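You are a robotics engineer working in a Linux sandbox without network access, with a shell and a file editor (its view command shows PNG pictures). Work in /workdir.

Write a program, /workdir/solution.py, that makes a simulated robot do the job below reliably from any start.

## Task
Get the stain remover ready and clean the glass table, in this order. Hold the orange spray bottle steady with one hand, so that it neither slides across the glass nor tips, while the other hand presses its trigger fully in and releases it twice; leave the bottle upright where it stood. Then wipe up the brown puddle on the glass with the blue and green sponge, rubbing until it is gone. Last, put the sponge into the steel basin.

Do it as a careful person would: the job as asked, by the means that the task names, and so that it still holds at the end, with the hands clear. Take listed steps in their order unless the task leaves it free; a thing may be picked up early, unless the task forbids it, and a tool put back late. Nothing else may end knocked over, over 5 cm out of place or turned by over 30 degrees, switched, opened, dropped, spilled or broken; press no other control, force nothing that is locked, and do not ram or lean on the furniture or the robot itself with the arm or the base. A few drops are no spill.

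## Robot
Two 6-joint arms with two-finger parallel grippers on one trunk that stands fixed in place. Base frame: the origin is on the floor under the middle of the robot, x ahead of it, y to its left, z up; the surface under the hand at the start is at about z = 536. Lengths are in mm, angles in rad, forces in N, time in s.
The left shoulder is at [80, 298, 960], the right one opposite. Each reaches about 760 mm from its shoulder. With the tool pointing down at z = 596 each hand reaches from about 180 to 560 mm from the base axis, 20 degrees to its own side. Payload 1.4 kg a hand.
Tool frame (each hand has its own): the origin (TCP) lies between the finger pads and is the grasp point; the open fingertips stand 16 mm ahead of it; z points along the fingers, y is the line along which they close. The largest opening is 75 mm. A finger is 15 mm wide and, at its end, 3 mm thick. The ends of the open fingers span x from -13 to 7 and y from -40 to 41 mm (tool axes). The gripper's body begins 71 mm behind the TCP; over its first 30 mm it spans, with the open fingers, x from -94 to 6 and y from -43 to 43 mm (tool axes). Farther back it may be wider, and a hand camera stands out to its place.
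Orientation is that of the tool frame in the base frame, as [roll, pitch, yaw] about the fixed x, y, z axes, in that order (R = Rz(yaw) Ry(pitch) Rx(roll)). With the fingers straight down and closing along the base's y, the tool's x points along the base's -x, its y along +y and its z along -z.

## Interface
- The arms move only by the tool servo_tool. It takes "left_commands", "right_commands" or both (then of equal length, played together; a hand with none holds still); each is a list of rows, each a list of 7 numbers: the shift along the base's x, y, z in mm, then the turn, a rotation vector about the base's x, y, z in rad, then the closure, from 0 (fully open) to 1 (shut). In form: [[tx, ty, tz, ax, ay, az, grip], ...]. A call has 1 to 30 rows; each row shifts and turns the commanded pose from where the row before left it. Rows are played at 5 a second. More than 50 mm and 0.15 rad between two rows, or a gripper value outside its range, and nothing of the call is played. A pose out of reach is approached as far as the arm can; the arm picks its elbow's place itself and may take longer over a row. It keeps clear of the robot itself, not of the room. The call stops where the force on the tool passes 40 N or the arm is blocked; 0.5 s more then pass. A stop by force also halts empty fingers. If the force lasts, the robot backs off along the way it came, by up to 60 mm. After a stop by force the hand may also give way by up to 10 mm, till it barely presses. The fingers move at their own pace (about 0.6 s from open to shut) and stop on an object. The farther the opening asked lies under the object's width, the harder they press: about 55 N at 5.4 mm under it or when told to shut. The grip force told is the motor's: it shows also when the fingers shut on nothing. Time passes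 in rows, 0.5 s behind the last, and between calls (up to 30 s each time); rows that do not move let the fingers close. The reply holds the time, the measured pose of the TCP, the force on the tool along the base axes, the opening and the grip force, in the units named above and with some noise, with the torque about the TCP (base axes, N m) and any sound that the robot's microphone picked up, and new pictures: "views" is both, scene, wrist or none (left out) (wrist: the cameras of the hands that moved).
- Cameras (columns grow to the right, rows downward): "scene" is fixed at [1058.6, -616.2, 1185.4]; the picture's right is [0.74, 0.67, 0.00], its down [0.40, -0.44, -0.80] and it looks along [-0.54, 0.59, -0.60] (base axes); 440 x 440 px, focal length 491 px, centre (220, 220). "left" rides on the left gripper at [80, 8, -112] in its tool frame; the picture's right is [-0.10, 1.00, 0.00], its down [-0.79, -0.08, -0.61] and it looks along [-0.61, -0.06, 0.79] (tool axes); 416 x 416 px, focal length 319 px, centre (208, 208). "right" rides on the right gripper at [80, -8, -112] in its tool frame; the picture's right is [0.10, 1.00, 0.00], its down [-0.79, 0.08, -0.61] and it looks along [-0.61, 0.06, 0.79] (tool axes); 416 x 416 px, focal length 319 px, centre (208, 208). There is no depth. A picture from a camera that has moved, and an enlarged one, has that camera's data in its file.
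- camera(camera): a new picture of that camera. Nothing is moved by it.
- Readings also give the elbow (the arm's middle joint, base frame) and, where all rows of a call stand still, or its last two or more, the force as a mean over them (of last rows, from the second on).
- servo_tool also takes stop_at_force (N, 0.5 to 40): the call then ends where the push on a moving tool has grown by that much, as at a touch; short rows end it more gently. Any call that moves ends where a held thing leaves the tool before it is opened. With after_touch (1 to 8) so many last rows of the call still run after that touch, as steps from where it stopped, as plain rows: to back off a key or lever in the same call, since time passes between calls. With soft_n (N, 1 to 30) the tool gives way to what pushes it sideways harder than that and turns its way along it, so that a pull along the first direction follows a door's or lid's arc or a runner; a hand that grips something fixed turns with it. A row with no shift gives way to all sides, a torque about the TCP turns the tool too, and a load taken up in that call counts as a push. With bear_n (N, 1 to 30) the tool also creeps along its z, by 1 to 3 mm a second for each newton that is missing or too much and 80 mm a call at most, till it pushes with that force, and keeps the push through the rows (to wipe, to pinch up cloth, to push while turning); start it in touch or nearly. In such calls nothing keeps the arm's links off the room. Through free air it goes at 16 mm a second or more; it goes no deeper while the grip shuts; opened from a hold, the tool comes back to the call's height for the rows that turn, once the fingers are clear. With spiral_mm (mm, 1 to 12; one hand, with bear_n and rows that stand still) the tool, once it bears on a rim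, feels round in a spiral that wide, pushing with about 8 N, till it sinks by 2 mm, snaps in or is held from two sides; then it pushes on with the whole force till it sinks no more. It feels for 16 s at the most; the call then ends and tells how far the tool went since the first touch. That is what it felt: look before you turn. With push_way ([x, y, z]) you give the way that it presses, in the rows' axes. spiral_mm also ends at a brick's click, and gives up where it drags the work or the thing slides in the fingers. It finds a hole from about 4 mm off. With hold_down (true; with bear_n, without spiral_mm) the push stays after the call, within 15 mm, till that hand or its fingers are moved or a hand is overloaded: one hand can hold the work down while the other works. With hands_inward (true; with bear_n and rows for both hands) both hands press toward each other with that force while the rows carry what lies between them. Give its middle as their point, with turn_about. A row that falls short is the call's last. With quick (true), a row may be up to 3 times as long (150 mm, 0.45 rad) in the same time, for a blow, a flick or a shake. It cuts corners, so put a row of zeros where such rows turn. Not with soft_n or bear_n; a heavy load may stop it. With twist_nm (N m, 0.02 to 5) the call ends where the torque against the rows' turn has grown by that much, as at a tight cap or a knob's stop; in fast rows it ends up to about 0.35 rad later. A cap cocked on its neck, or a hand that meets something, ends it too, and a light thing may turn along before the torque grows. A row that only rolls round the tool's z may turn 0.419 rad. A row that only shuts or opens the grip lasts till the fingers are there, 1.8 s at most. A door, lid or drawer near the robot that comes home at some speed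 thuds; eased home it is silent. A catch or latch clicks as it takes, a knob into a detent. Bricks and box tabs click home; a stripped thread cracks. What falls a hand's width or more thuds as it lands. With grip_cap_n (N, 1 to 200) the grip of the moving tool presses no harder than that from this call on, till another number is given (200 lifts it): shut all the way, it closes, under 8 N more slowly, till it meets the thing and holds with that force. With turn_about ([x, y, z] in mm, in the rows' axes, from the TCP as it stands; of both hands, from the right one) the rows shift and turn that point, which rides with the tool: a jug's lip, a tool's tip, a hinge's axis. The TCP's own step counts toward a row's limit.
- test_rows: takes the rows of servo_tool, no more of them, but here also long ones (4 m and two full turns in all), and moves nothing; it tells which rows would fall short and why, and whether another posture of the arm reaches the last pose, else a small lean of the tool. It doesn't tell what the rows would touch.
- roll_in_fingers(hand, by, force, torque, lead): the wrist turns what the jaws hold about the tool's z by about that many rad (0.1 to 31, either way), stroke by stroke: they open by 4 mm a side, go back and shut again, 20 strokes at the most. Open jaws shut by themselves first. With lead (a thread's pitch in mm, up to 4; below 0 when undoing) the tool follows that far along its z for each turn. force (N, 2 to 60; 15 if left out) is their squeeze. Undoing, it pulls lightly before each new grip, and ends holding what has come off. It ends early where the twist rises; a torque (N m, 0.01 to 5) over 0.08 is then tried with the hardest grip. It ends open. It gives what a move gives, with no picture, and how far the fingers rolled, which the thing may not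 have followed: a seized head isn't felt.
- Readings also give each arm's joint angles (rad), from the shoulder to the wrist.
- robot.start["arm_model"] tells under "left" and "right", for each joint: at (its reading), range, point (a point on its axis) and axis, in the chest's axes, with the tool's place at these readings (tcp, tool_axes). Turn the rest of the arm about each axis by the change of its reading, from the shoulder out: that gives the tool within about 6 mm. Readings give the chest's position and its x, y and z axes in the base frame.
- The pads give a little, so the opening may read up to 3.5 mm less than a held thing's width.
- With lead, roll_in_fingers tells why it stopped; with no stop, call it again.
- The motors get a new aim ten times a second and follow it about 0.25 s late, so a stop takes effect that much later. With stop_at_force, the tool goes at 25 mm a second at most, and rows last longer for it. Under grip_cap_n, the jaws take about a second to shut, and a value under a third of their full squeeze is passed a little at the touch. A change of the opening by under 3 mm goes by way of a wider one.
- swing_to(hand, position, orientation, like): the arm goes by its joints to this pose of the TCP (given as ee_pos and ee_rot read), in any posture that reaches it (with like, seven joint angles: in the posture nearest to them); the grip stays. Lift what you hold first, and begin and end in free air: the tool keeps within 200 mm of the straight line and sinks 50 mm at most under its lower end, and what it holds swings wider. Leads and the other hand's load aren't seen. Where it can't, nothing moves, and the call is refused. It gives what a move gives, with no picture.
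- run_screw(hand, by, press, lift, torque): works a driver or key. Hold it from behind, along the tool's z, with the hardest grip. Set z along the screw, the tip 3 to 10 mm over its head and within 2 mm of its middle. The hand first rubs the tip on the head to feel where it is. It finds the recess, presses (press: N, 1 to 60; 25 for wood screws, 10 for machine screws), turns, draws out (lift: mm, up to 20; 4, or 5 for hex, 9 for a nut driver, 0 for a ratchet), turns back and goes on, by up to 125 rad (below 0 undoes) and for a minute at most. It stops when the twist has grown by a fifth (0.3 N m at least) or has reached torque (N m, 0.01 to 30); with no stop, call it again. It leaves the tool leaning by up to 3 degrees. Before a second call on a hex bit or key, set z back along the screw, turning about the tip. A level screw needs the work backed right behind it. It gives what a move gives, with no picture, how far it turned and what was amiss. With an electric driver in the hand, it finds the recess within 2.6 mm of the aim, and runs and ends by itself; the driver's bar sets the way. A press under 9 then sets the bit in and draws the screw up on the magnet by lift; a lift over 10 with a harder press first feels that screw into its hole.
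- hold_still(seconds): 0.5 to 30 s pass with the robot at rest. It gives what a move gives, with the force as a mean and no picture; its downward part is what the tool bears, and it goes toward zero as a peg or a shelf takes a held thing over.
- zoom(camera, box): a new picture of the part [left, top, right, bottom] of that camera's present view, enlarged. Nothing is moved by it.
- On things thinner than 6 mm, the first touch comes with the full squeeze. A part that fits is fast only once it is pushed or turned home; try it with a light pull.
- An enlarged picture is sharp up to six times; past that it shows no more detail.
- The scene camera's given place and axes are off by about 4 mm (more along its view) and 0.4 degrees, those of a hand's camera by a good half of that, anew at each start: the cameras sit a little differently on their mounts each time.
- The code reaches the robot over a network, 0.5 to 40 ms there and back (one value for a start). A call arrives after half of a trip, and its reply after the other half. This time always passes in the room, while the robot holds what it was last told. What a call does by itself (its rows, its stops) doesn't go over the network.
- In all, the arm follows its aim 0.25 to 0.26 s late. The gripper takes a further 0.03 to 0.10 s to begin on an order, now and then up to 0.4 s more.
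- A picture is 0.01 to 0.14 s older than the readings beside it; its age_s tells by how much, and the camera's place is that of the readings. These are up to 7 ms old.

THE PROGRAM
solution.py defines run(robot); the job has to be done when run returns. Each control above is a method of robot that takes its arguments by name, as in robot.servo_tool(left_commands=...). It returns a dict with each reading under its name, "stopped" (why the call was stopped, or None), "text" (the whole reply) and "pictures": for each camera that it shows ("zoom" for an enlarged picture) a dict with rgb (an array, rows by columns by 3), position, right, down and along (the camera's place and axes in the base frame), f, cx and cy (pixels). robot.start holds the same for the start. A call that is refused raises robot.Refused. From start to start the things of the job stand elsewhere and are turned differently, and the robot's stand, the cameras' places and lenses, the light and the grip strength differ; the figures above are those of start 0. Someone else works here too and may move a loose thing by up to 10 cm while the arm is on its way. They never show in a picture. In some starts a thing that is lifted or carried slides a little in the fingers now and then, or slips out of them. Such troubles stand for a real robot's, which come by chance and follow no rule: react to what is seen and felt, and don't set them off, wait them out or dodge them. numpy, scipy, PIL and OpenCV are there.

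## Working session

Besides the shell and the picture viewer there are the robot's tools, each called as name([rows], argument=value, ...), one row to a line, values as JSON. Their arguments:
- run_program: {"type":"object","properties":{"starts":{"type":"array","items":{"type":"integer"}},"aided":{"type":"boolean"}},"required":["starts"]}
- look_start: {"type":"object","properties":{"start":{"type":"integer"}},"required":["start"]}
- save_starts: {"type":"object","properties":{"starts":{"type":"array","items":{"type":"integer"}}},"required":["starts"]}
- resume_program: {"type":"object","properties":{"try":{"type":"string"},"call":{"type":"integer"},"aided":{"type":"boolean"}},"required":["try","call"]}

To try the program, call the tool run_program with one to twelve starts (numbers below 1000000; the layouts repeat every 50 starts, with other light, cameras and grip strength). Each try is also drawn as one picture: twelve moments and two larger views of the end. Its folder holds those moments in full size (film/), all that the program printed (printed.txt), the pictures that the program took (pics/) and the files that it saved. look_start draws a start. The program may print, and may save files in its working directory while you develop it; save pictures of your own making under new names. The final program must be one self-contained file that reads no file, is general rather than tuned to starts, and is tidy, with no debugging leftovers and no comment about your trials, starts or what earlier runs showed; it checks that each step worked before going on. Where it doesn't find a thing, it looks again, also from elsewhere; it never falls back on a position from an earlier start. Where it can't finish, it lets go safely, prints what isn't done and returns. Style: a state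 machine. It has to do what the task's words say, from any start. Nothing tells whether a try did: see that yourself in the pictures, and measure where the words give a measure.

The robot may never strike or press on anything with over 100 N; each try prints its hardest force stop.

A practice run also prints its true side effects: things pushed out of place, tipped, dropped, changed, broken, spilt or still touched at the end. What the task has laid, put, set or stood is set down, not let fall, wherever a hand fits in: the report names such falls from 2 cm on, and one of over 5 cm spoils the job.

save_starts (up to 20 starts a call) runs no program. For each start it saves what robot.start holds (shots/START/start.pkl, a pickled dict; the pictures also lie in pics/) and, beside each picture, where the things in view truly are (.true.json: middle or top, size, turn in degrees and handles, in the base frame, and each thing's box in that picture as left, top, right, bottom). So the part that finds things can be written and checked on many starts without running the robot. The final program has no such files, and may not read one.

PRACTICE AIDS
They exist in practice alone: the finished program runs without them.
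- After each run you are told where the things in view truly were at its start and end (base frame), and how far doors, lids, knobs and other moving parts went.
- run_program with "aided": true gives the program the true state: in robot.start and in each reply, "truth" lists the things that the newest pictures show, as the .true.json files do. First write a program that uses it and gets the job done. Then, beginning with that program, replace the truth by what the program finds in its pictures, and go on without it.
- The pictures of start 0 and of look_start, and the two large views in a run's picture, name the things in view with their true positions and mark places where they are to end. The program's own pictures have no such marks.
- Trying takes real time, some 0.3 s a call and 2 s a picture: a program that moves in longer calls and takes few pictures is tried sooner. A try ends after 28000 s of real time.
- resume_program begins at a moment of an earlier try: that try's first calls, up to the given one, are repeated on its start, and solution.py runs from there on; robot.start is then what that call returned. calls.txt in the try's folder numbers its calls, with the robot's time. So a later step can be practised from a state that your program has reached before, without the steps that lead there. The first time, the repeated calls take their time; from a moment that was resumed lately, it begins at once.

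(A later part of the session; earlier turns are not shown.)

View /workdir/a.png

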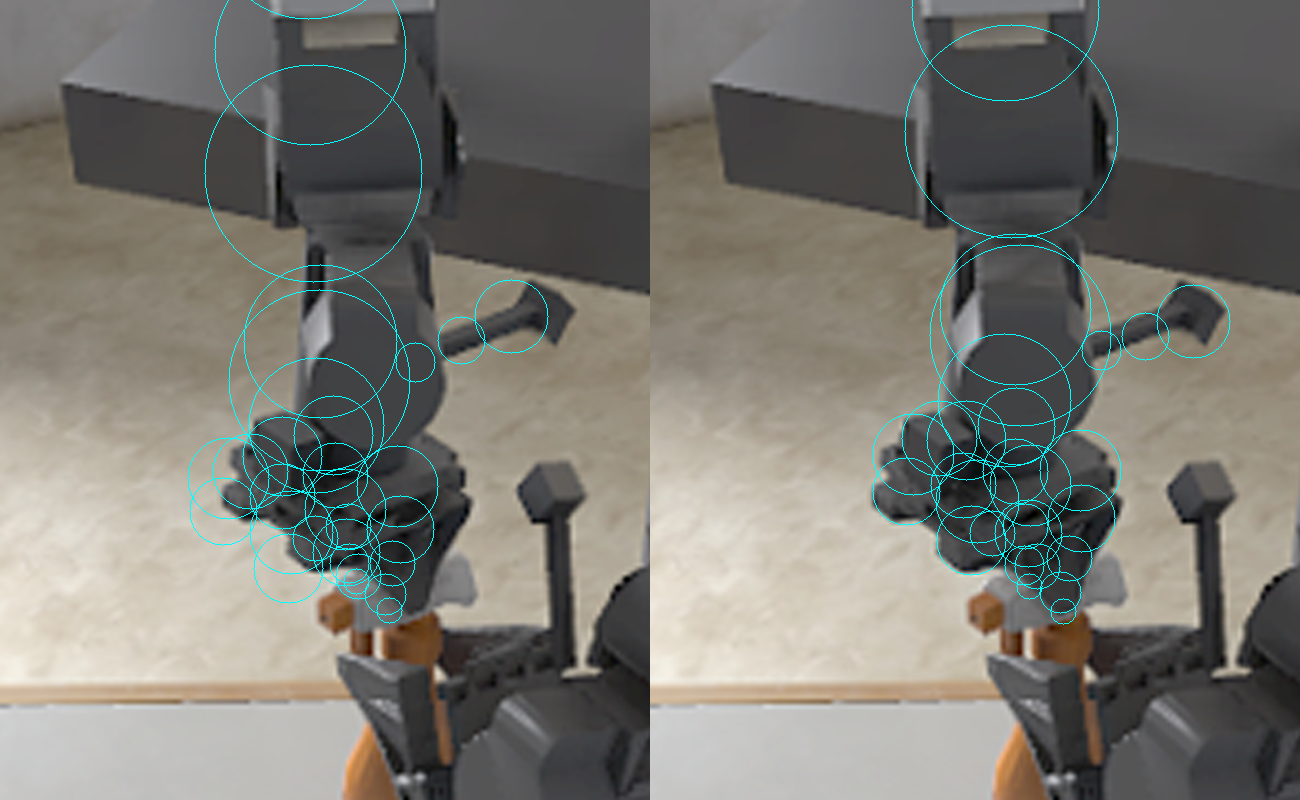

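```bash
cd /workdir; wc -l src/*; cat src/00_head* src/10_geometry* src/20_arm*
```

```text
    7 src/00_head.py
  101 src/10_geometry.py
  198 src/20_arm.py
  350 src/30_vision.py
  131 src/40_finding.py
  295 src/50_motion.py
  176 src/60_grasps.py
  137 src/62_sponge.py
  163 src/65_scout.py
  332 src/70_job.py
 1890 total
"""Prime a spray bottle with two hands, wipe up a puddle with a sponge and put the sponge into a basin.

The scene camera finds the things. Each hand then homes in with its own camera by fitting the thing's outline,
which also tells how far the soft arm lies from where it reads. The job itself is the state machine `Job`.
Lengths are in mm, angles in rad and forces in N, in the robot's base frame unless told otherwise.
"""

import collections
import contextlib
import enum
import functools
import itertools
import operator
import re
from dataclasses import dataclass, replace

import cv2
import numpy as np
from scipy.optimize import least_squares
from scipy.spatial import ConvexHull
from scipy.spatial.distance import cdist
from scipy.spatial.transform import Rotation

TABLE_Z = 536.0
X, Y, UP = np.eye(3)
last = operator.itemgetter(-1)


# --------------------------------------------------------------------------- geometry

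def pose(rotation=None, position=(0, 0, 0)):
    """A 4 x 4 rigid transform."""
    result = np.eye(4)
    if rotation is not None:
        result[:3, :3] = rotation
    result[:3, 3] = position
    return result


def turn(vector):
    return Rotation.from_rotvec(np.asarray(vector, float)).as_matrix()


def turn_between(first, second):
    """The rotation vector that takes the first pose's axes to the second's."""
    return Rotation.from_matrix(second[:3, :3] @ first[:3, :3].T).as_rotvec()


def tool_axes(z, x):
    return np.column_stack([x, np.cross(z, x), z])


def apply(transform, points):
    return np.asarray(points, float) @ transform[:3, :3].T + transform[:3, 3]


def swung(transform, pivot, first, second, share=1.0):
    """The pose turned about the pivot by this share of the turn that takes the first direction to the second."""
    axis = np.cross(first, second)
    size = np.linalg.norm(axis) + 1e-12
    rotation = turn(share * np.arctan2(size, np.dot(first, second)) * axis / size)
    return pose(rotation, pivot - rotation @ pivot) @ transform


def shifted(transform, offset):
    return pose(transform[:3, :3], transform[:3, 3] + offset)


def backed(tool, distance):
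    """The tool pose drawn back along its fingers."""
    return shifted(tool, -distance * tool[:3, 2])


def raised(transform, height):
    return shifted(transform, height * UP)


def standing(x, y, yaw):
    return pose(turn(yaw * UP), (x, y, TABLE_Z))


def pointing_down(position, yaw=0.0):
    return pose(turn(yaw * UP) @ tool_axes(-UP, -X), position)


def levelled(place, pivot):
    """Where a thing stands on the table, if it shows at this place to a camera that leans about the pivot."""
    upright = swung(place, pivot, place[:3, 2], UP)
    return standing(*upright[:2, 3], heading(upright))


def heading(transform):
    return np.arctan2(transform[1, 0], transform[0, 0])


def between(first, second, share):
    return pose(turn(share * turn_between(first, second)) @ first[:3, :3],
                first[:3, 3] + share * (second[:3, 3] - first[:3, 3]))


def distance(first, second):
    return float(np.linalg.norm(first[:3, 3] - second[:3, 3]))


def angle(first, second):
    return float(np.linalg.norm(turn_between(first, second)))


# --------------------------------------------------------------------------- arm model

JOINTS = [0, 1, 3, 4, 5, 6]
OPEN = 75.0


def hand_balls(opening, side):
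    """Balls (x, y, z, radius) that cover a hand, in its tool frame; the first four are the fingertips."""
    finger = [(1, 2, 10, 7), (-4, 3, -4, 11), (-4, 6, -26, 12), (-26, 6, -28, 12),
              (-8, 14, -55, 17), (-42, 14, -56, 17), (-78, 14, -62, 17)]
    balls = [(x, s * (opening / 2 + y), z, r) for x, y, z, r in finger for s in (-1, 1)]
    balls += [(x, y, -82, 20) for x in (-12, -44, -76) for y in (-25, 25)]
    balls += [(-44, 0, -115, 32), (-82, 0, -104, 18), (-44, 0, -160, 35),
              (15, 0, -128, 10), (48, 4 * side, -127, 12), (85, 8 * side, -126, 19)]
    return np.array(balls, float)


class Arm:
    """Closed-form kinematics of one arm: base yaw, three pitch joints, wrist yaw and roll."""

    UPPER, FORE, FORE_BEND = 264.0, 252.2, np.arctan2(60, 245)
    SHOULDER, LINK, WRIST = 20.0, 74.0, np.array([-44.0, 0.0, -166.3])

    def __init__(self, start, name):
        model = start["arm_model"][name]
        self.side = 1 if name == "left" else -1
        self.low, self.high = np.array(model["range"])[JOINTS].T
        self.root = np.array(start["chest position"]) + [*model["point"][0][:2], 0.0]

    def solve(self, tool):
        """The joint angles for a tool pose, and the room (rad) left to limits and full stretch."""
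        x, z = tool[:3, 0], tool[:3, 2]
        wrist = apply(tool, self.WRIST) - self.root
        azimuth = np.arctan2(wrist[1], wrist[0])
        out = np.array([np.cos(azimuth), np.sin(azimuth), 0.0])
        pitch = np.arctan2(-z[2], z @ out)
        yaw = np.arcsin(np.clip(z[1] * out[0] - z[0] * out[1], -1, 1))
        reach = np.hypot(wrist[0], wrist[1]) - self.SHOULDER - self.LINK * np.cos(pitch)
        rise = wrist[2] + self.LINK * np.sin(pitch)
        span = np.hypot(reach, rise)
        a, b = self.UPPER, self.FORE
        shoulder = np.pi / 2 - np.arctan2(rise, reach) - np.arccos(
            np.clip((a * a + span * span - b * b) / (2 * a * span), -1, 1))
        elbow = self.FORE_BEND + np.arccos(np.clip((span * span - a * a - b * b) / (2 * a * b), -1, 1))
        under = -np.sin(pitch) * out - np.cos(pitch) * UP
        roll = np.arctan2(np.cross(under, x) @ z, under @ x)
        q = np.array([-self.side * azimuth, shoulder, elbow, pitch - shoulder - elbow + np.pi / 2,
                      np.pi / 2 + self.side * yaw, -self.side * roll])
        room = min((q - self.low).min(), (self.high - q).min(), (a + b - span) / 100, 1.45 - abs(yaw))
        return q, room

    def nearest(self, tool):
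        """The joint angles for a tool pose, which may lean a little at the edge of the reach; else None."""
        q, room = self.solve(tool)
        if room > 0.04:
            return q

        def misfit(trial):
            reached = self.tool(trial)
            return np.concatenate([reached[:3, 3] - tool[:3, 3], 40 * turn_between(reached, tool)])

        low, high = self.low + 0.04, self.high - 0.04
        low[2] = self.FORE_BEND + 0.16
        fit = least_squares(misfit, np.clip(q, low, high), bounds=(low, high))
        return fit.x if np.linalg.norm(fit.fun) < 10 else None

    def chain(self, q):
        """The tool pose, and the shoulder, elbow, forearm corner, wrist motors as points."""
        azimuth = -self.side * q[0]
        out = np.array([np.cos(azimuth), np.sin(azimuth), 0.0])
        left = np.array([-out[1], out[0], 0.0])

        def along(pitch):
            return np.cos(pitch) * out - np.sin(pitch) * UP

        fore = q[1] + q[2] - np.pi / 2
        pitch, yaw, roll = fore + q[3], self.side * (q[4] - np.pi / 2), -self.side * q[5]
        shoulder = self.root + self.SHOULDER * out
        elbow = shoulder + self.UPPER * along(q[1] - np.pi / 2)
        bend = elbow + self.FORE * along(fore - self.FORE_BEND)
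        wrist = bend + self.LINK * along(pitch)
        z, under = np.cos(yaw) * along(pitch) + np.sin(yaw) * left, along(pitch + np.pi / 2)
        axes = tool_axes(z, np.cos(roll) * under + np.sin(roll) * np.cross(z, under))
        corner = bend - 200 * along(fore)
        return pose(axes, wrist - axes @ self.WRIST), (shoulder, elbow, corner, bend, wrist - 40 * under)

    def tool(self, q):
        return self.chain(q)[0]

    def slack(self, q):
        """How far (rad) friction lets each joint trail its aim; at the shoulder that grows with the reach."""
        reach = np.linalg.norm((apply(self.tool(q), self.WRIST) - self.root)[:2])
        return np.array([3.0, 3.6 + 0.0225 * reach, 6.5, 3.3, 3.0, 5.0]) / 1000

    def inward(self, place):
        """The level direction from this place toward the shoulder."""
        way = (self.root - place[:3, 3]) * [1, 1, 0]
        return way / np.linalg.norm(way)

    def balls(self, q, opening=OPEN, load=None):
        """Balls that cover the hand, what it holds (given in the tool frame) and the links."""
        tool, (shoulder, elbow, corner, bend, motor) = self.chain(q)
        hand = hand_balls(opening, self.side)
        if load is not None:
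            hand = np.vstack([hand, load])
        links = [(*motor, 40), (*bend, 46), (*elbow, 52)]
        links += [(*(bend + s * (corner - bend)), 40) for s in (0.25, 0.5, 0.75, 1.0)]
        links += [(*(elbow + s * (shoulder - elbow)), 48) for s in (0.25, 0.5)]
        return np.vstack([placed(tool, hand), links])


def placed(transform, balls):
    return np.column_stack([apply(transform, balls[:, :3]), balls[:, 3]])


def gaps(balls, obstacles):
    """How far each obstacle ball is from the nearest of these balls."""
    return (cdist(balls[:, :3], obstacles[:, :3]) - balls[:, None, 3]).min(0) - obstacles[:, 3]


def clearances(balls, obstacles):
    """The room to each obstacle ball, and then to the table, its sides and the robot's chest and column."""
    centres, radii = balls[:, :3], balls[:, 3]
    table = centres[:, 2] - TABLE_Z
    sides = 560 - np.abs(centres[:, 1])
    chest = np.linalg.norm(np.maximum(np.abs(centres - (20, 0, 838)) - (150, 430, 38), 0), axis=1)
    column = np.hypot(centres[:, 0], centres[:, 1]) - 85
    return np.concatenate([gaps(balls, obstacles), [(room - radii).min() for room in (table, sides, chest, column)]])


def unblocked(eye, points, balls):
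    """Which points show from the eye past these balls."""
    rays, centres = points - eye, balls[:, :3] - eye
    outside = np.linalg.norm(centres, axis=1) > balls[:, 3] + 5
    shares = np.clip(rays @ centres.T / (rays ** 2).sum(1)[:, None], 0, 1)
    misses = np.linalg.norm(shares[..., None] * rays[:, None] - centres, axis=2)
    return ~((misses < balls[:, 3]) & outside).any(1)


def plan_routes(arm, begin, end, obstacles, opening, load, margin=25.0):
    """Routes from begin to end that keep clear of the obstacles, each as joint angles in small steps.

    An obstacle that is nearer than the margin to an end of the route may be that near close to this end.
    """
    def clearance(q):
        return clearances(arm.balls(q, opening, load), obstacles)

    def leg(first, second):
        steps = int(np.abs(second - first).max() / 0.04) + 1
        return [first + (second - first) * k / steps for k in range(1, steps + 1)]

    ends = [(arm.tool(q), clearance(q)) for q in (begin, end)]

    def is_clear(q):
        tool = arm.tool(q)
        needed = np.min([room - 2 + 0.15 * distance(tool, at) for at, room in ends], axis=0)
        return (clearance(q) >= np.minimum(needed, margin)).all()

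    def near(tool, height, inwards):
        for inward in inwards:
            q, room = arm.solve(shifted(tool, height * UP + inward * arm.inward(tool)))
            if room > 0.05:
                return [q]
        return []

    def over(*heights):
        return [q for (at, _), height in zip(ends, heights) if height for q in near(at, height, (0, 40, 80))]

    def grow(tree, target):
        """Extends the nearest branch toward the target as far as that is clear, and gives the branch."""
        branch = min(tree, key=lambda stops: np.linalg.norm(stops[-1] - target))
        steps = list(itertools.takewhile(is_clear, leg(branch[-1], target)))
        tree += [[*branch, q] for q in steps[::-4]]
        return [*branch, *steps[-1:]]

    def shortened(stops):
        """The fewest of these stops, without the first and the last, that keep the route clear."""
        reach = next(k for k in range(len(stops) - 1, 0, -1) if k == 1 or all(map(is_clear, leg(stops[0], stops[k]))))
        return [] if reach == len(stops) - 1 else [stops[reach], *shortened(stops[reach:])]

    def detours():
        yield from (over(*heights) for heights in ((0, 0), (0, 60), (60, 0), (60, 60)))
        for inward, shares in itertools.product((50, -50, 100, -100, 150), ([0.5], [0.25, 0.75])):
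            yield [q for s in shares for q in near(arm.tool(begin + s * (end - begin)), 0, [inward])]
        yield from (over(*heights) for heights in ((0, 130), (130, 0), (130, 130), (220, 220), (300, 300)))
        chance, trees = np.random.default_rng(0), ([[begin]], [[end]])
        for attempt in range(1500):
            target = begin + chance.uniform(-0.1, 1.1) * (end - begin) + chance.normal(0, 0.2 + attempt % 500 / 1200, 6)
            if arm.solve(arm.tool(target))[1] > 0.1 and (np.clip(target, arm.low, arm.high) == target).all():
                first = grow(trees[attempt % 2], target)
                second = grow(trees[1 - attempt % 2], first[-1])
                if np.allclose(first[-1], second[-1]):
                    yield shortened(second + first[-2::-1] if attempt % 2 else first + second[-2::-1])

    for stops in detours():
        path = [q for a, b in itertools.pairwise([begin, *stops, end]) for q in leg(a, b)]
        if all(map(is_clear, [*stops, *path[::2], *path[1::2]])):
            yield path
```

```bash
cd /workdir; cat src/50_motion*
```

```text
# --------------------------------------------------------------------------- moving

class Setback(Exception):
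    """A step did not work out; it may be tried again."""


@dataclass
class Load:
    """What a hand holds, and the tool's pose in that thing's frame."""

    shape: Shape
    grasp: np.ndarray

    @property
    def balls(self):
        return placed(np.linalg.inv(self.grasp), self.shape.balls)


class Hand:
    """Drives one arm and its camera.

    The joints stick, so each is aimed past its goal by its slack. The tool lies off its reading by `twist` and
    `shift`, which the camera measures; all poses given to a hand or told by it have that error taken out.
    """

    FINEST_STEP = np.array([1.2, 1.2, 2.0, 2.5, 3.0, 6.0]) / 1000

    def __init__(self, rig, name):
        self.rig, self.name = rig, name
        self.arm = Arm(rig.robot.start, name)
        self.command, self.closure = self.reported, 0.0
        self.twist, self.shift = np.eye(3), np.zeros(3)
        self.load, self.tried = None, []
        self.camera = Camera(rig.robot.start["pictures"][name])
        self.mount = np.linalg.inv(self.reported) @ self.camera.place
        self.mount_errors = [(np.zeros(3), 0.01)]

    @property
    def reported(self):
        reading = self.rig.reading
        return pose(Rotation.from_euler("xyz", reading[self.name + "_ee_rot"]).as_matrix(),
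                    reading[self.name + "_ee_pos"])

    @property
    def tool(self):
        return pose(self.twist @ self.reported[:3, :3], self.reported[:3, 3] + self.shift)

    @property
    def q(self):
        return self.arm.solve(self.reported)[0]

    @property
    def opening(self):
        return self.rig.reading[self.name + "_opening"]

    @property
    def squeeze(self):
        return self.rig.reading[self.name + "_grip_force"]

    @property
    def cargo(self):
        return None if self.load is None else self.load.balls

    def holds(self):
        """Whether the fingers press on the load. They may ease off it for a moment, so a no is read again."""
        for _ in range(4):
            if self.squeeze > 2 and self.opening > held_width(self.load.shape) - 6:
                return True
            self.rig.call("hold_still", seconds=0.5)
        return False

    def balls(self):
        return self.arm.balls(self.arm.solve(self.tool)[0], self.opening, self.cargo)

    def as_read(self, tool):
        return pose(self.twist.T @ tool[:3, :3], tool[:3, 3] - self.shift)

    def room(self, tool):
        return self.arm.solve(self.as_read(tool))[1]

    def rows(self, aims, closures):
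        """The robot's arguments for going on from the commanded pose through these poses."""
        return {self.name + "_commands": [np.round([*(aim - begin)[:3, 3], *turn_between(begin, aim), closure], 6).tolist()
                                          for begin, aim, closure in zip([self.command, *aims], aims, closures)]}

    def play(self, aims, closures, retries=25, **options):
        """Commands these tool poses, as the robot reads them, one a row.

        The robot also stops for a held thing that has only eased off a pad for a moment; the move then goes on.
        Where it stops or falls short, it takes up its commanded pose anew from where the arm is.
        """
        steps = []
        for begin, aim, closure in zip([self.command, *aims], aims, closures):
            count = int(max(distance(begin, aim) / 48, angle(begin, aim) / 0.145)) + 1
            steps += [(between(begin, aim, k / count), closure) for k in range(1, count + 1)]
        for first in range(0, len(steps), 30):
            part = steps[first:first + 30]
            reply = self.rig.call("servo_tool", **self.rows(*zip(*part)), **options)
            stop, (aim, self.closure) = reply["stopped"], part[-1]
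            self.command = self.reported if stop or "out of reach" in reply["text"] else aim
            eased = re.search(r"row (\d+).*left the tool", stop or "")
            if eased and retries and (self.load is None or self.holds()):
                self.play(*zip(*steps[first + int(eased[1]) - 1:]), retries - 1, **options)
                return
            if stop or distance(self.command, aim) > 20:
                raise Setback(f"the {self.name} arm {stop or 'fell short'}")

    def follow(self, path, closures=None, touching=False, lead=1.0, **options):
        """Takes the arm through these joint angles, one set a row, each aimed `lead` times its slack ahead.

        In free air, where the joints come to rest tells what the robot truly holds as its commanded pose.
        """
        goal, way, aims = self.q, np.zeros(6), []
        for q in path:
            moves = np.abs(q - goal) > self.FINEST_STEP
            goal, way, slack = np.where(moves, q, goal), np.where(moves, np.sign(q - goal), way), self.arm.slack(q)
            aims.append(np.clip(goal + lead * way * slack, self.arm.low, self.arm.high))
        self.play([self.arm.tool(aim) for aim in aims], closures or [self.closure] * len(aims), **options)
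        if not touching:
            held = self.q + np.where(way != 0, way * slack, np.clip(aims[-1] - self.q, -slack, slack))
            self.command = between(self.command, self.arm.tool(held), 0.3)

    def joints_for(self, tool):
        q = self.arm.nearest(self.as_read(tool))
        if q is None:
            raise Setback(f"the {self.name} arm does not reach there")
        return q

    def glide(self, goal, step=10.0, tolerance=None, touching=False):
        """Moves in a straight line and, with a tolerance (mm), corrects till it is there."""
        begin = self.tool
        count = int(max(distance(begin, goal) / step, angle(begin, goal) / 0.1)) + 1
        path = [self.joints_for(between(begin, goal, k / count)) for k in range(1, count + 1)]
        self.follow(path, touching=touching)
        aim = self.arm.tool(path[-1])
        for attempt in range(6 if tolerance else 0):
            if max(distance(self.reported, aim), 60 * angle(self.reported, aim)) < tolerance + 0.35 * attempt:
                break
            self.follow(path[-1:], lead=0.9)

    def withdraw(self, offset):
        """Moves straight by the offset, or by as much of it as the arm reaches."""
        for share in (1.0, 0.7, 0.4):
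            if self.arm.nearest(shifted(self.reported, share * offset)) is not None:
                self.glide(shifted(self.tool, share * offset))
                return

    def can_follow(self, path):
        """Whether the robot, which keeps clear of itself, takes the arm along these joint angles."""
        aims = [self.arm.tool(q) for q in path[::-(len(path) // 30 + 1)][::-1]]
        return "short" not in self.rig.call("test_rows", **self.rows(aims, [self.closure] * len(aims)))["text"]

    def can_enter(self, tool):
        """Whether the arm can come onto this tool pose along its fingers."""
        path = [self.arm.nearest(self.as_read(backed(tool, back))) for back in (40, 20, 0)]
        return all(q is not None for q in path) and self.can_follow(path)

    def route(self, goal, obstacles):
        """Joint angles in small steps that lead to the goal past the obstacles, or None."""
        try:
            end = self.joints_for(goal)
        except Setback:
            return None
        paths = plan_routes(self.arm, self.q, end, obstacles - [*self.shift, 0], self.opening, self.cargo)
        return next(filter(self.can_follow, itertools.islice(paths, 6)), None)

    def travel_to_first(self, goals, obstacles):
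        """Moves to the first of these goals that has a route clear of the obstacles and the other arm, and gives it."""
        obstacles = np.vstack([obstacles, self.rig.other(self).balls()])
        for goal in goals[:15]:
            path = self.route(goal, obstacles)
            if path:
                self.follow(path[1:-3:2] + path[-3:])
                return goal
        raise Setback(f"the {self.name} arm has no free route")

    def travel(self, goal, obstacles):
        self.travel_to_first([goal], obstacles)

    def rest(self):
        """Aims each joint where it is, so that its friction holds it either way."""
        self.play([self.reported], [self.closure])

    def set_jaws(self, opening, force=None):
        options, rows = ({}, 3) if force is None else ({"grip_cap_n": force}, 7)
        self.play([self.command] * rows, [closure_for(opening)] * rows, **options)

    def check_mount(self, picture):
        """Notes how far the open fingers show from where the camera's stated place puts them."""
        view, tool = View(picture), self.reported
        view.seen[int(view.project(apply(tool, (7, 0, -22)))[1]):] = 0
        spread = np.array([3, 3, 3, 0.001, 0.001, 0.001])
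        place, found = fit_shape(fingers_shape(self.opening), view, tool, spread, (10, 6, 4, 3))
        self.mount_errors.append((apply(np.linalg.inv(tool), place[:3, 3]), found ** 4))

    def eye_at(self, tool):
        errors, weights = zip(*self.mount_errors)
        return tool @ shifted(self.mount, -np.average(errors, 0, weights))

    def look(self):
        picture = self.rig.picture("camera", camera=self.name)
        if self.opening > OPEN - 3 and len(self.mount_errors) < 6:
            self.check_mount(picture)
        view = View(picture)
        view.place = self.eye_at(self.tool)
        view.hide(self.tool, hand_solids(self.opening), 0.02)
        view.hide_balls(self.rig.other(self).balls())
        if self.load:
            view.hide(self.tool @ np.linalg.inv(self.load.grasp), self.load.shape.solids, 0.04)
        return view

    def facing(self, tool, point, share):
        """The tool pose turned by this share of what brings the point into the free middle of the hand's picture."""
        eye = self.eye_at(tool)
        return swung(tool, eye[:3, 3], eye[:3, :3] @ (0, -0.18, 1), point - eye[:3, 3], share)

    def recognise(self, shape, guess, view=None, roughly=True):
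        """The place at which the hand sees a thing, of which it has a rough or a close guess."""
        view = view or self.look()
        if roughly:
            place, score = max((fit_shape(shape, view, start, np.array([12, 12, 12, 0.06, 0.06, 0.08]))
                                for start in (guess, slide_onto(shape, view, guess, 70))), key=last)
        else:
            place, score = fit_shape(shape, view, guess, np.array([3, 3, 3, 0.02, 0.02, 0.02]), (12, 8, 5, 4, 3, 3))
        if score < (0.6 if roughly else 0.45):
            raise Setback(f"the {self.name} hand does not see the {shape.tint} thing where it was")
        return place

    def settle(self, shape, seen, grasp, leeway):
        """Corrects the hand till it is within the leeway (mm along its axes) of its grasp on the thing it sees."""
        for share in (0.5, 0.65, 0.8, 1.0, 1.3):
            miss = apply(np.linalg.inv(seen @ grasp), self.tool[:3, 3])
            if (np.abs(miss) < share * np.array(leeway)).all():
                return seen
            self.glide(seen @ grasp, 8, tolerance=1.0)
            seen = self.recognise(shape, seen, roughly=False)
        raise Setback(f"the {self.name} hand stays {np.linalg.norm(miss):.0f} mm off its grasp")

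    def correct(self, seen, place):
        """Takes the hand to lie so that a thing which shows at `seen` is at `place`."""
        tool = place @ np.linalg.inv(seen) @ self.tool
        self.twist, self.shift = tool[:3, :3] @ self.reported[:3, :3].T, tool[:3, 3] - self.reported[:3, 3]

    def forget_error(self):
        self.twist, self.shift = np.eye(3), np.zeros(3)

    def level_on(self, seen):
        """Corrects the hand's lean and height by a thing that stands on the table, and gives the thing's place."""
        place = levelled(seen, self.tool[:3, 3])
        self.correct(seen, place)
        return place


def closure_for(opening):
    return float(np.clip(1 - opening / OPEN, 0, 1))


class Rig:
    """The robot with its newest readings."""

    def __init__(self, robot):
        self.robot = robot
        self.reading = dict(robot.start)
        self.camera = Camera(robot.start["pictures"]["scene"])
        self.left, self.right = Hand(self, "left"), Hand(self, "right")
        self.hands = (self.left, self.right)

    def other(self, hand):
        return self.right if hand is self.left else self.left

    def call(self, control, **arguments):
        try:
            reply = getattr(self.robot, control)(**arguments)
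        except self.robot.Refused as refusal:
            raise Setback(f"{control} was refused: {refusal}") from refusal
        self.reading.update(reply)
        return reply

    def picture(self, control, **arguments):
        return next(iter(self.call(control, **arguments)["pictures"].values()))

    def look(self, around=None, radius=0.0):
        """The scene camera's view, or its part within the radius of a point, without what the arms hide."""
        if around is None:
            picture = self.picture("camera", camera="scene")
        else:
            half = np.clip(radius * self.camera.focal / self.camera.depth(around), 30, self.camera.size.min() / 2)
            middle = np.clip(self.camera.project(around), half, self.camera.size - half)
            picture = self.picture("zoom", camera="scene", box=[*(middle - half).tolist(), *(middle + half).tolist()])
        view = View(picture, fixed=True)
        for hand in self.hands:
            view.hide_balls(hand.balls() + [0, 0, 0, 6])
        return view
```

```bash
cd /workdir; cat src/70_job*
```

```text
# --------------------------------------------------------------------------- the job

class State(enum.Enum):
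    SURVEY = "finding the things"
    AIM = "bringing both hands to the bottle"
    HOLD = "taking hold of the bottle"
    PINCH = "reaching for the trigger"
    PUMP = "working the trigger"
    RELEASE = "letting go of the bottle"
    FIND_PUDDLE = "finding the puddle"
    PICK = "picking up the sponge"
    WIPE = "wiping"
    HAND_OVER = "setting the sponge down for the other hand"
    INSPECT = "looking for remains"
    STOW = "putting the sponge into the basin"
    VERIFY = "checking the result"
    DONE = "done"


class Job:
    """Each state checks its own work and names the next. After a setback the hands let go and survey anew."""

    PRESSES, MOST_WIPES, MOST_VISITS = 2, 5, 12

    def __init__(self, robot):
        self.rig = Rig(robot)
        self.scout = Scout(self.rig)
        self.retreats, self.attempts = {}, {}
        self.holder = self.presser = self.hold = self.pinch = self.bottle_seen = None
        self.carrier = self.picked_at = self.region = self.stains = None
        self.presses = self.wipes = 0
        self.bottle_stayed, self.stowed = True, False

    def run(self):
        steps = {State.SURVEY: self.survey, State.AIM: self.aim, State.HOLD: self.take_hold,
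                 State.PINCH: self.reach_trigger, State.PUMP: self.pump, State.RELEASE: self.release, State.FIND_PUDDLE: self.find_puddle,
                 State.PICK: self.pick, State.WIPE: self.wipe, State.HAND_OVER: self.hand_over,
                 State.INSPECT: self.inspect, State.STOW: self.stow, State.VERIFY: self.verify}
        state, visits = State.SURVEY, collections.Counter()
        while state is not State.DONE and visits[state] < self.MOST_VISITS:
            visits[state] += 1
            try:
                state = steps[state]()
            except Setback as setback:
                print(f"Setback while {state.value}: {setback}")
                for hand in [*self.attempts]:
                    hand.tried.append(self.attempts.pop(hand))
                self.let_go()
                state = State.SURVEY
        self.let_go()
        self.report()

    def report(self):
        aims = {"the trigger is not pressed twice": self.presses == self.PRESSES,
                "the bottle has not stayed in its place": self.bottle_stayed,
                "the puddle is not gone": self.stains is not None and not len(self.stains),
                "the sponge is not in the basin": self.stowed}
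        missed = [text for text, met in aims.items() if not met]
        print("Not done: " + "; ".join(missed) + "." if missed else "The job is done.")

    # ---- moves that several states share

    def come_near(self, hand, thing, grasp, spared=()):
        """Brings the hand to where it sees the whole thing, clear of the spared balls, and corrects it by that."""
        tool, obstacles = thing.place @ grasp.tool, self.scout.obstacles()
        self.attempts[hand] = tool
        hand.forget_error()
        crowd = np.vstack([obstacles, self.rig.other(hand).balls(), *spared])
        ways = reachable(hand, viewpoints(hand, thing, tool), pose(), 0, OPEN, crowd, least_room=0.03, least_gap=4)
        hand.travel_to_first([way.grasp.tool for way in ways], obstacles)
        hand.correct(hand.recognise(thing.shape, thing.place), thing.place)

    def has_moved(self, hand, thing):
        """Whether the hand's correction by this thing is more than an arm's error; its new place is then noted."""
        if distance(hand.tool, hand.reported) < 30 and angle(hand.tool, hand.reported) < 0.2:
            return False
        seen = hand.reported @ np.linalg.inv(hand.tool) @ thing.place
        hand.forget_error()
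        thing.place = hand.level_on(seen)
        return True

    def home_in(self, hand, thing, grasp, standoffs, leeway):
        """Steers the open hand onto the grasp by its camera, and gives the place at which it sees the thing."""
        tool = self.attempts[hand] = thing.place @ grasp.tool
        hand.travel(backed(tool, standoffs[0] + 15), self.scout.obstacles())
        self.retreats[hand] = -55 * tool[:3, 2]
        seen = hand.recognise(thing.shape, thing.place)
        if distance(seen @ grasp.tool, tool) > 35:
            raise Setback("the thing has been moved")
        for standoff in (*standoffs, 0):
            hand.glide(backed(seen @ grasp.tool, standoff), 8, tolerance=1.0 + 0.02 * standoff)
            seen = hand.recognise(thing.shape, seen, roughly=False)
        return hand.settle(thing.shape, seen, grasp.tool, leeway)

    def set_down(self, hand, tool):
        """Lowers the sponge till it bears at this tool pose, opens the hand and lifts that clear."""
        shape, grasp = hand.load.shape, hand.load.grasp
        hand.glide(raised(tool, 10))
        hand.glide(raised(tool, -4), 4, touching=True)
        self.scout.sponge = Thing(shape, tool @ np.linalg.inv(grasp))
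        self.back_off(hand)
        self.scout.park(hand)

    def back_off(self, hand):
        """Opens the hand and draws it back from what it is at."""
        hand.load = None
        if hand in self.retreats:
            retreat = self.retreats.pop(hand)
            hand.rest()
            hand.set_jaws(OPEN)
            hand.withdraw(retreat)

    def let_go(self):
        """Sets down what is held and takes the hands away, the one that came last first; parks the upper first."""
        for hand in [*reversed(self.retreats)]:
            with contextlib.suppress(Setback):
                if hand.load and hand.holds():
                    hand.withdraw(20 * UP)
                    hand.travel(raised(self.picked_at, LIFT), self.scout.obstacles())
                    self.set_down(hand, self.picked_at)
            with contextlib.suppress(Setback):
                if hand.load and hand.holds():
                    hand.glide(raised(hand.tool, self.picked_at[2, 3] - hand.tool[2, 3]), 4, touching=True)
            with contextlib.suppress(Setback):
                self.back_off(hand)
        for hand in 2 * sorted(self.rig.hands, key=lambda hand: -apply(hand.tool, Arm.WRIST)[2]):
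            with contextlib.suppress(Setback):
                self.scout.park(hand)

    def check_grip(self, hand):
        if not hand.holds():
            raise Setback(f"the sponge is not in the {hand.name} hand")

    # ---- states

    def survey(self):
        for hand in self.rig.hands:
            self.scout.park(hand)
        self.scout.find_bottle()
        self.scout.find_basin()
        self.scout.find_sponge()
        if self.presses < self.PRESSES:
            return State.AIM
        return State.FIND_PUDDLE if self.region is None else State.INSPECT if len(self.stains) else State.PICK

    def aim(self):
        """Shares out the work and brings both hands near, the pressing one first, since the other may bar its way."""
        self.let_go()
        bottle, obstacles = self.scout.bottle, self.scout.obstacles(but=self.scout.bottle)
        plans = [(holder, presser, *plan) for holder, presser in itertools.permutations(self.rig.hands)
                 for plan in plan_pumping(holder, presser, bottle.place, obstacles)]
        if not plans:
            raise Setback("the hands do not both reach the bottle")
        self.holder, self.presser, self.hold, self.pinch, _ = max(plans, key=last)
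        way_in = (bottle.place @ self.hold.grasp.tool)[:3, 2]
        approach = [self.hold.balls - [*back * way_in, 0] for back in (0, 35, 70)]
        for hand, grasp, spared in ((self.presser, self.pinch, approach), (self.holder, self.hold.grasp, [])):
            self.come_near(hand, bottle, grasp, spared)
            if self.has_moved(hand, bottle):
                return State.AIM
        return State.HOLD

    def take_hold(self):
        """Refines the plan, now that the cameras have told how the arms truly lie, and grips the spray head."""
        hand, bottle, waiting = self.holder, self.scout.bottle, self.presser.balls()
        plans = [(hold, pinch, score - 3 * (angle(hold.grasp.tool, self.hold.grasp.tool) + angle(pinch.tool, self.pinch.tool)))
                 for hold, pinch, score in plan_pumping(hand, self.presser, bottle.place, self.scout.obstacles(but=bottle))
                 if gaps(hold.balls, waiting).min() > 10]
        self.hold, self.pinch, _ = max(plans, key=last, default=(self.hold, self.pinch, 0))
        hand.correct(self.home_in(hand, bottle, self.hold.grasp, (40,), HOLD_LEEWAY), bottle.place)
        hand.rest()
        hand.set_jaws(0, force=50)
        self.check_hold()
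        return State.PINCH

    def check_hold(self):
        if abs(self.holder.opening - HEAD_WIDTH) > 4 or self.holder.squeeze < 10:
            raise Setback("the bottle is not held by its head")

    def reach_trigger(self):
        """Chooses the pinch anew, now that both arms' true places are known, and puts the fingers round it."""
        hand, bottle = self.presser, self.scout.bottle
        hand.correct(hand.recognise(BOTTLE, bottle.place), bottle.place)
        hold = replace(self.hold, balls=self.holder.balls(), read=self.holder.arm.balls(self.holder.q, HEAD_WIDTH))
        options = teamed(hold, pinches_beside(hand, bottle.place, self.scout.obstacles(but=bottle)))
        options.sort(key=lambda option: 3 * angle(option[0].tool, self.pinch.tool) - last(option))
        self.pinch = next((pinch for pinch, _ in options[:20] if hand.can_enter(bottle.place @ pinch.tool)), self.pinch)
        self.bottle_seen = self.home_in(hand, bottle, self.pinch, (40, 22), PINCH_LEEWAY)
        return State.PUMP

    def work_trigger(self, widths, spans):
        """Takes the fingers through these widths, and the hand along as the spans over neck and trigger ask."""
        hand, pinch = self.presser, self.pinch
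        across = self.bottle_seen[:3, :3] @ pinch.across
        now, *spans = np.clip([hand.opening, *spans], pinch.pressed - 1, pinch.released)
        hand.follow([hand.joints_for(shifted(hand.tool, (span - now) / 2 * across)) for span in spans],
                    [closure_for(width) for width in widths], touching=True, lead=0.9, grip_cap_n=45)

    def pump(self):
        """One stroke, in steps of over 3 mm, since the jaws reach a nearer width by way of a wider one.

        On the way back the hand sets out first, or the trigger's spring would push the bottle after the finger.
        """
        hand, pinch = self.presser, self.pinch
        self.check_hold()
        hand.set_jaws(pinch.released + 6)
        widths = np.append(np.arange(pinch.released + 1, 34, -5), 30)
        self.work_trigger(widths, widths + 1.5)
        fully_in = hand.squeeze > 25 and 35 < hand.opening < pinch.pressed + 1.5
        self.presses += fully_in
        widths = np.append(np.arange(hand.opening + 3.5, pinch.released + 5, 5), OPEN)
        self.work_trigger([30, 30, *widths], [pinch.pressed + 1, pinch.pressed + 1, *widths + 4.5])
        if not fully_in:
            raise Setback("the trigger did not go fully in")
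        if hand.opening < pinch.released + 4:
            raise Setback("the trigger is not released")
        if self.presses == self.PRESSES:
            return State.RELEASE
        seen = hand.recognise(BOTTLE, self.bottle_seen, roughly=False)
        self.bottle_seen = hand.settle(BOTTLE, seen, pinch.tool, PINCH_LEEWAY)
        return State.PUMP

    def release(self):
        self.back_off(self.presser)
        self.back_off(self.holder)
        stood = self.scout.bottle.place
        seen = self.holder.recognise(BOTTLE, stood)
        self.bottle_stayed = distance(seen, stood) < 15 and angle(seen, stood) < 0.2
        self.let_go()
        return State.FIND_PUDDLE if self.bottle_stayed else State.SURVEY

    def find_puddle(self):
        self.region, self.stains = self.scout.find_puddle()
        return State.PICK

    def plan_wipe(self, hand, load, points):
        margin = max(24 - 4 * self.wipes, 10)
        return plan_wipe(hand, load, points, self.scout.obstacles(but=self.scout.sponge), margin)

    def plan_stowing(self, hand, load):
        return plan_stowing(hand, load, self.scout.basin, self.scout.obstacles(but=self.scout.sponge))

    def pick(self):
        sponge, obstacles = self.scout.sponge, self.scout.obstacles(but=self.scout.sponge)
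        if len(self.stains) and self.wipes < self.MOST_WIPES:
            then, use = State.WIPE, functools.partial(self.plan_wipe, points=self.stains[::4])
        else:
            then, use = State.STOW, self.plan_stowing
        plan = plan_pick(self.rig.hands, sponge, obstacles, use)
        if not plan:
            then, plan = State.HAND_OVER, plan_pick(self.rig.hands, sponge, obstacles, lambda hand, load: [0])
        if not plan:
            raise Setback("no hand reaches the sponge")
        hand, grasp, _ = plan
        self.scout.park(self.rig.other(hand))
        self.come_near(hand, sponge, grasp)
        if self.has_moved(hand, sponge):
            return State.PICK
        seen = self.home_in(hand, sponge, grasp, (35,), SPONGE_LEEWAY)
        hand.rest()
        hand.level_on(seen)
        self.carrier, self.picked_at, self.retreats[hand] = hand, hand.tool, 70 * UP
        hand.set_jaws(held_width(sponge.shape), force=200)
        hand.load, self.scout.sponge = grasp.load, None
        hand.withdraw(LIFT * UP)
        self.check_grip(hand)
        return then

    def wipe(self):
        hand, points = self.carrier, self.stains
        self.scout.glance()
        depth = min(7 + 3 * self.wipes, 14)
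        for _ in range(3):
            plan = self.plan_wipe(hand, hand.load, points) if len(points) else None
            if not plan or not plan[1].any():
                break
            tools, covered, _ = plan
            hand.travel(raised(tools[0], LIFT), self.scout.obstacles())
            hand.glide(raised(tools[0], 8))
            hand.glide(raised(tools[0], -depth), 4, touching=True)
            hand.follow([hand.joints_for(raised(tool, -depth)) for tool in tools], touching=True)
            hand.glide(raised(tools[-1], LIFT))
            self.check_grip(hand)
            points = points[~covered]
        self.wipes += 1
        return State.HAND_OVER

    def hand_over(self):
        giver, scout = self.carrier, self.scout
        taker, obstacles = self.rig.other(giver), scout.obstacles()
        takings = list(sponge_grasps(giver.load.shape, leans=[0]))
        takings = [replace(grasp, merit=grasp.merit + last(plan)) for grasp in takings
                   if (plan := self.plan_stowing(taker, grasp.load))] or takings
        wet = Stains.GRID[self.region]
        ground = np.vstack([wet, apply(scout.basin.place, ring(0, 60, 60)), scout.bottle.place[:3, 3],
                            self.picked_at[:3, 3]])
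        places = plan_handover(giver, taker, takings, ground, wet, obstacles)
        above = giver.travel_to_first([raised(place @ giver.load.grasp, LIFT) for place in places], obstacles)
        self.check_grip(giver)
        self.set_down(giver, raised(above, -LIFT))
        scout.find_sponge()
        return State.INSPECT

    def inspect(self):
        self.stains = self.scout.find_remains(self.region)
        return State.PICK

    def stow(self):
        hand, scout = self.carrier, self.scout
        basin = scout.basin
        plan = self.plan_stowing(hand, hand.load)
        if not plan:
            raise Setback(f"the {hand.name} hand does not reach into the basin")
        hand.travel(raised(plan[0], OVER_RIM), scout.obstacles())
        self.check_grip(hand)
        scout.glance()
        if distance(scout.basin.place, basin.place) > 15:
            return State.STOW
        self.retreats[hand] = OVER_RIM * UP
        self.set_down(hand, plan[0])
        return State.VERIFY

    def verify(self):
        self.scout.glance()
        self.stowed = self.scout.sponge_is_in_basin()
        if not self.stowed:
            raise Setback("the sponge does not show in the basin")
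        return State.DONE


def run(robot):
    Job(robot).run()
```

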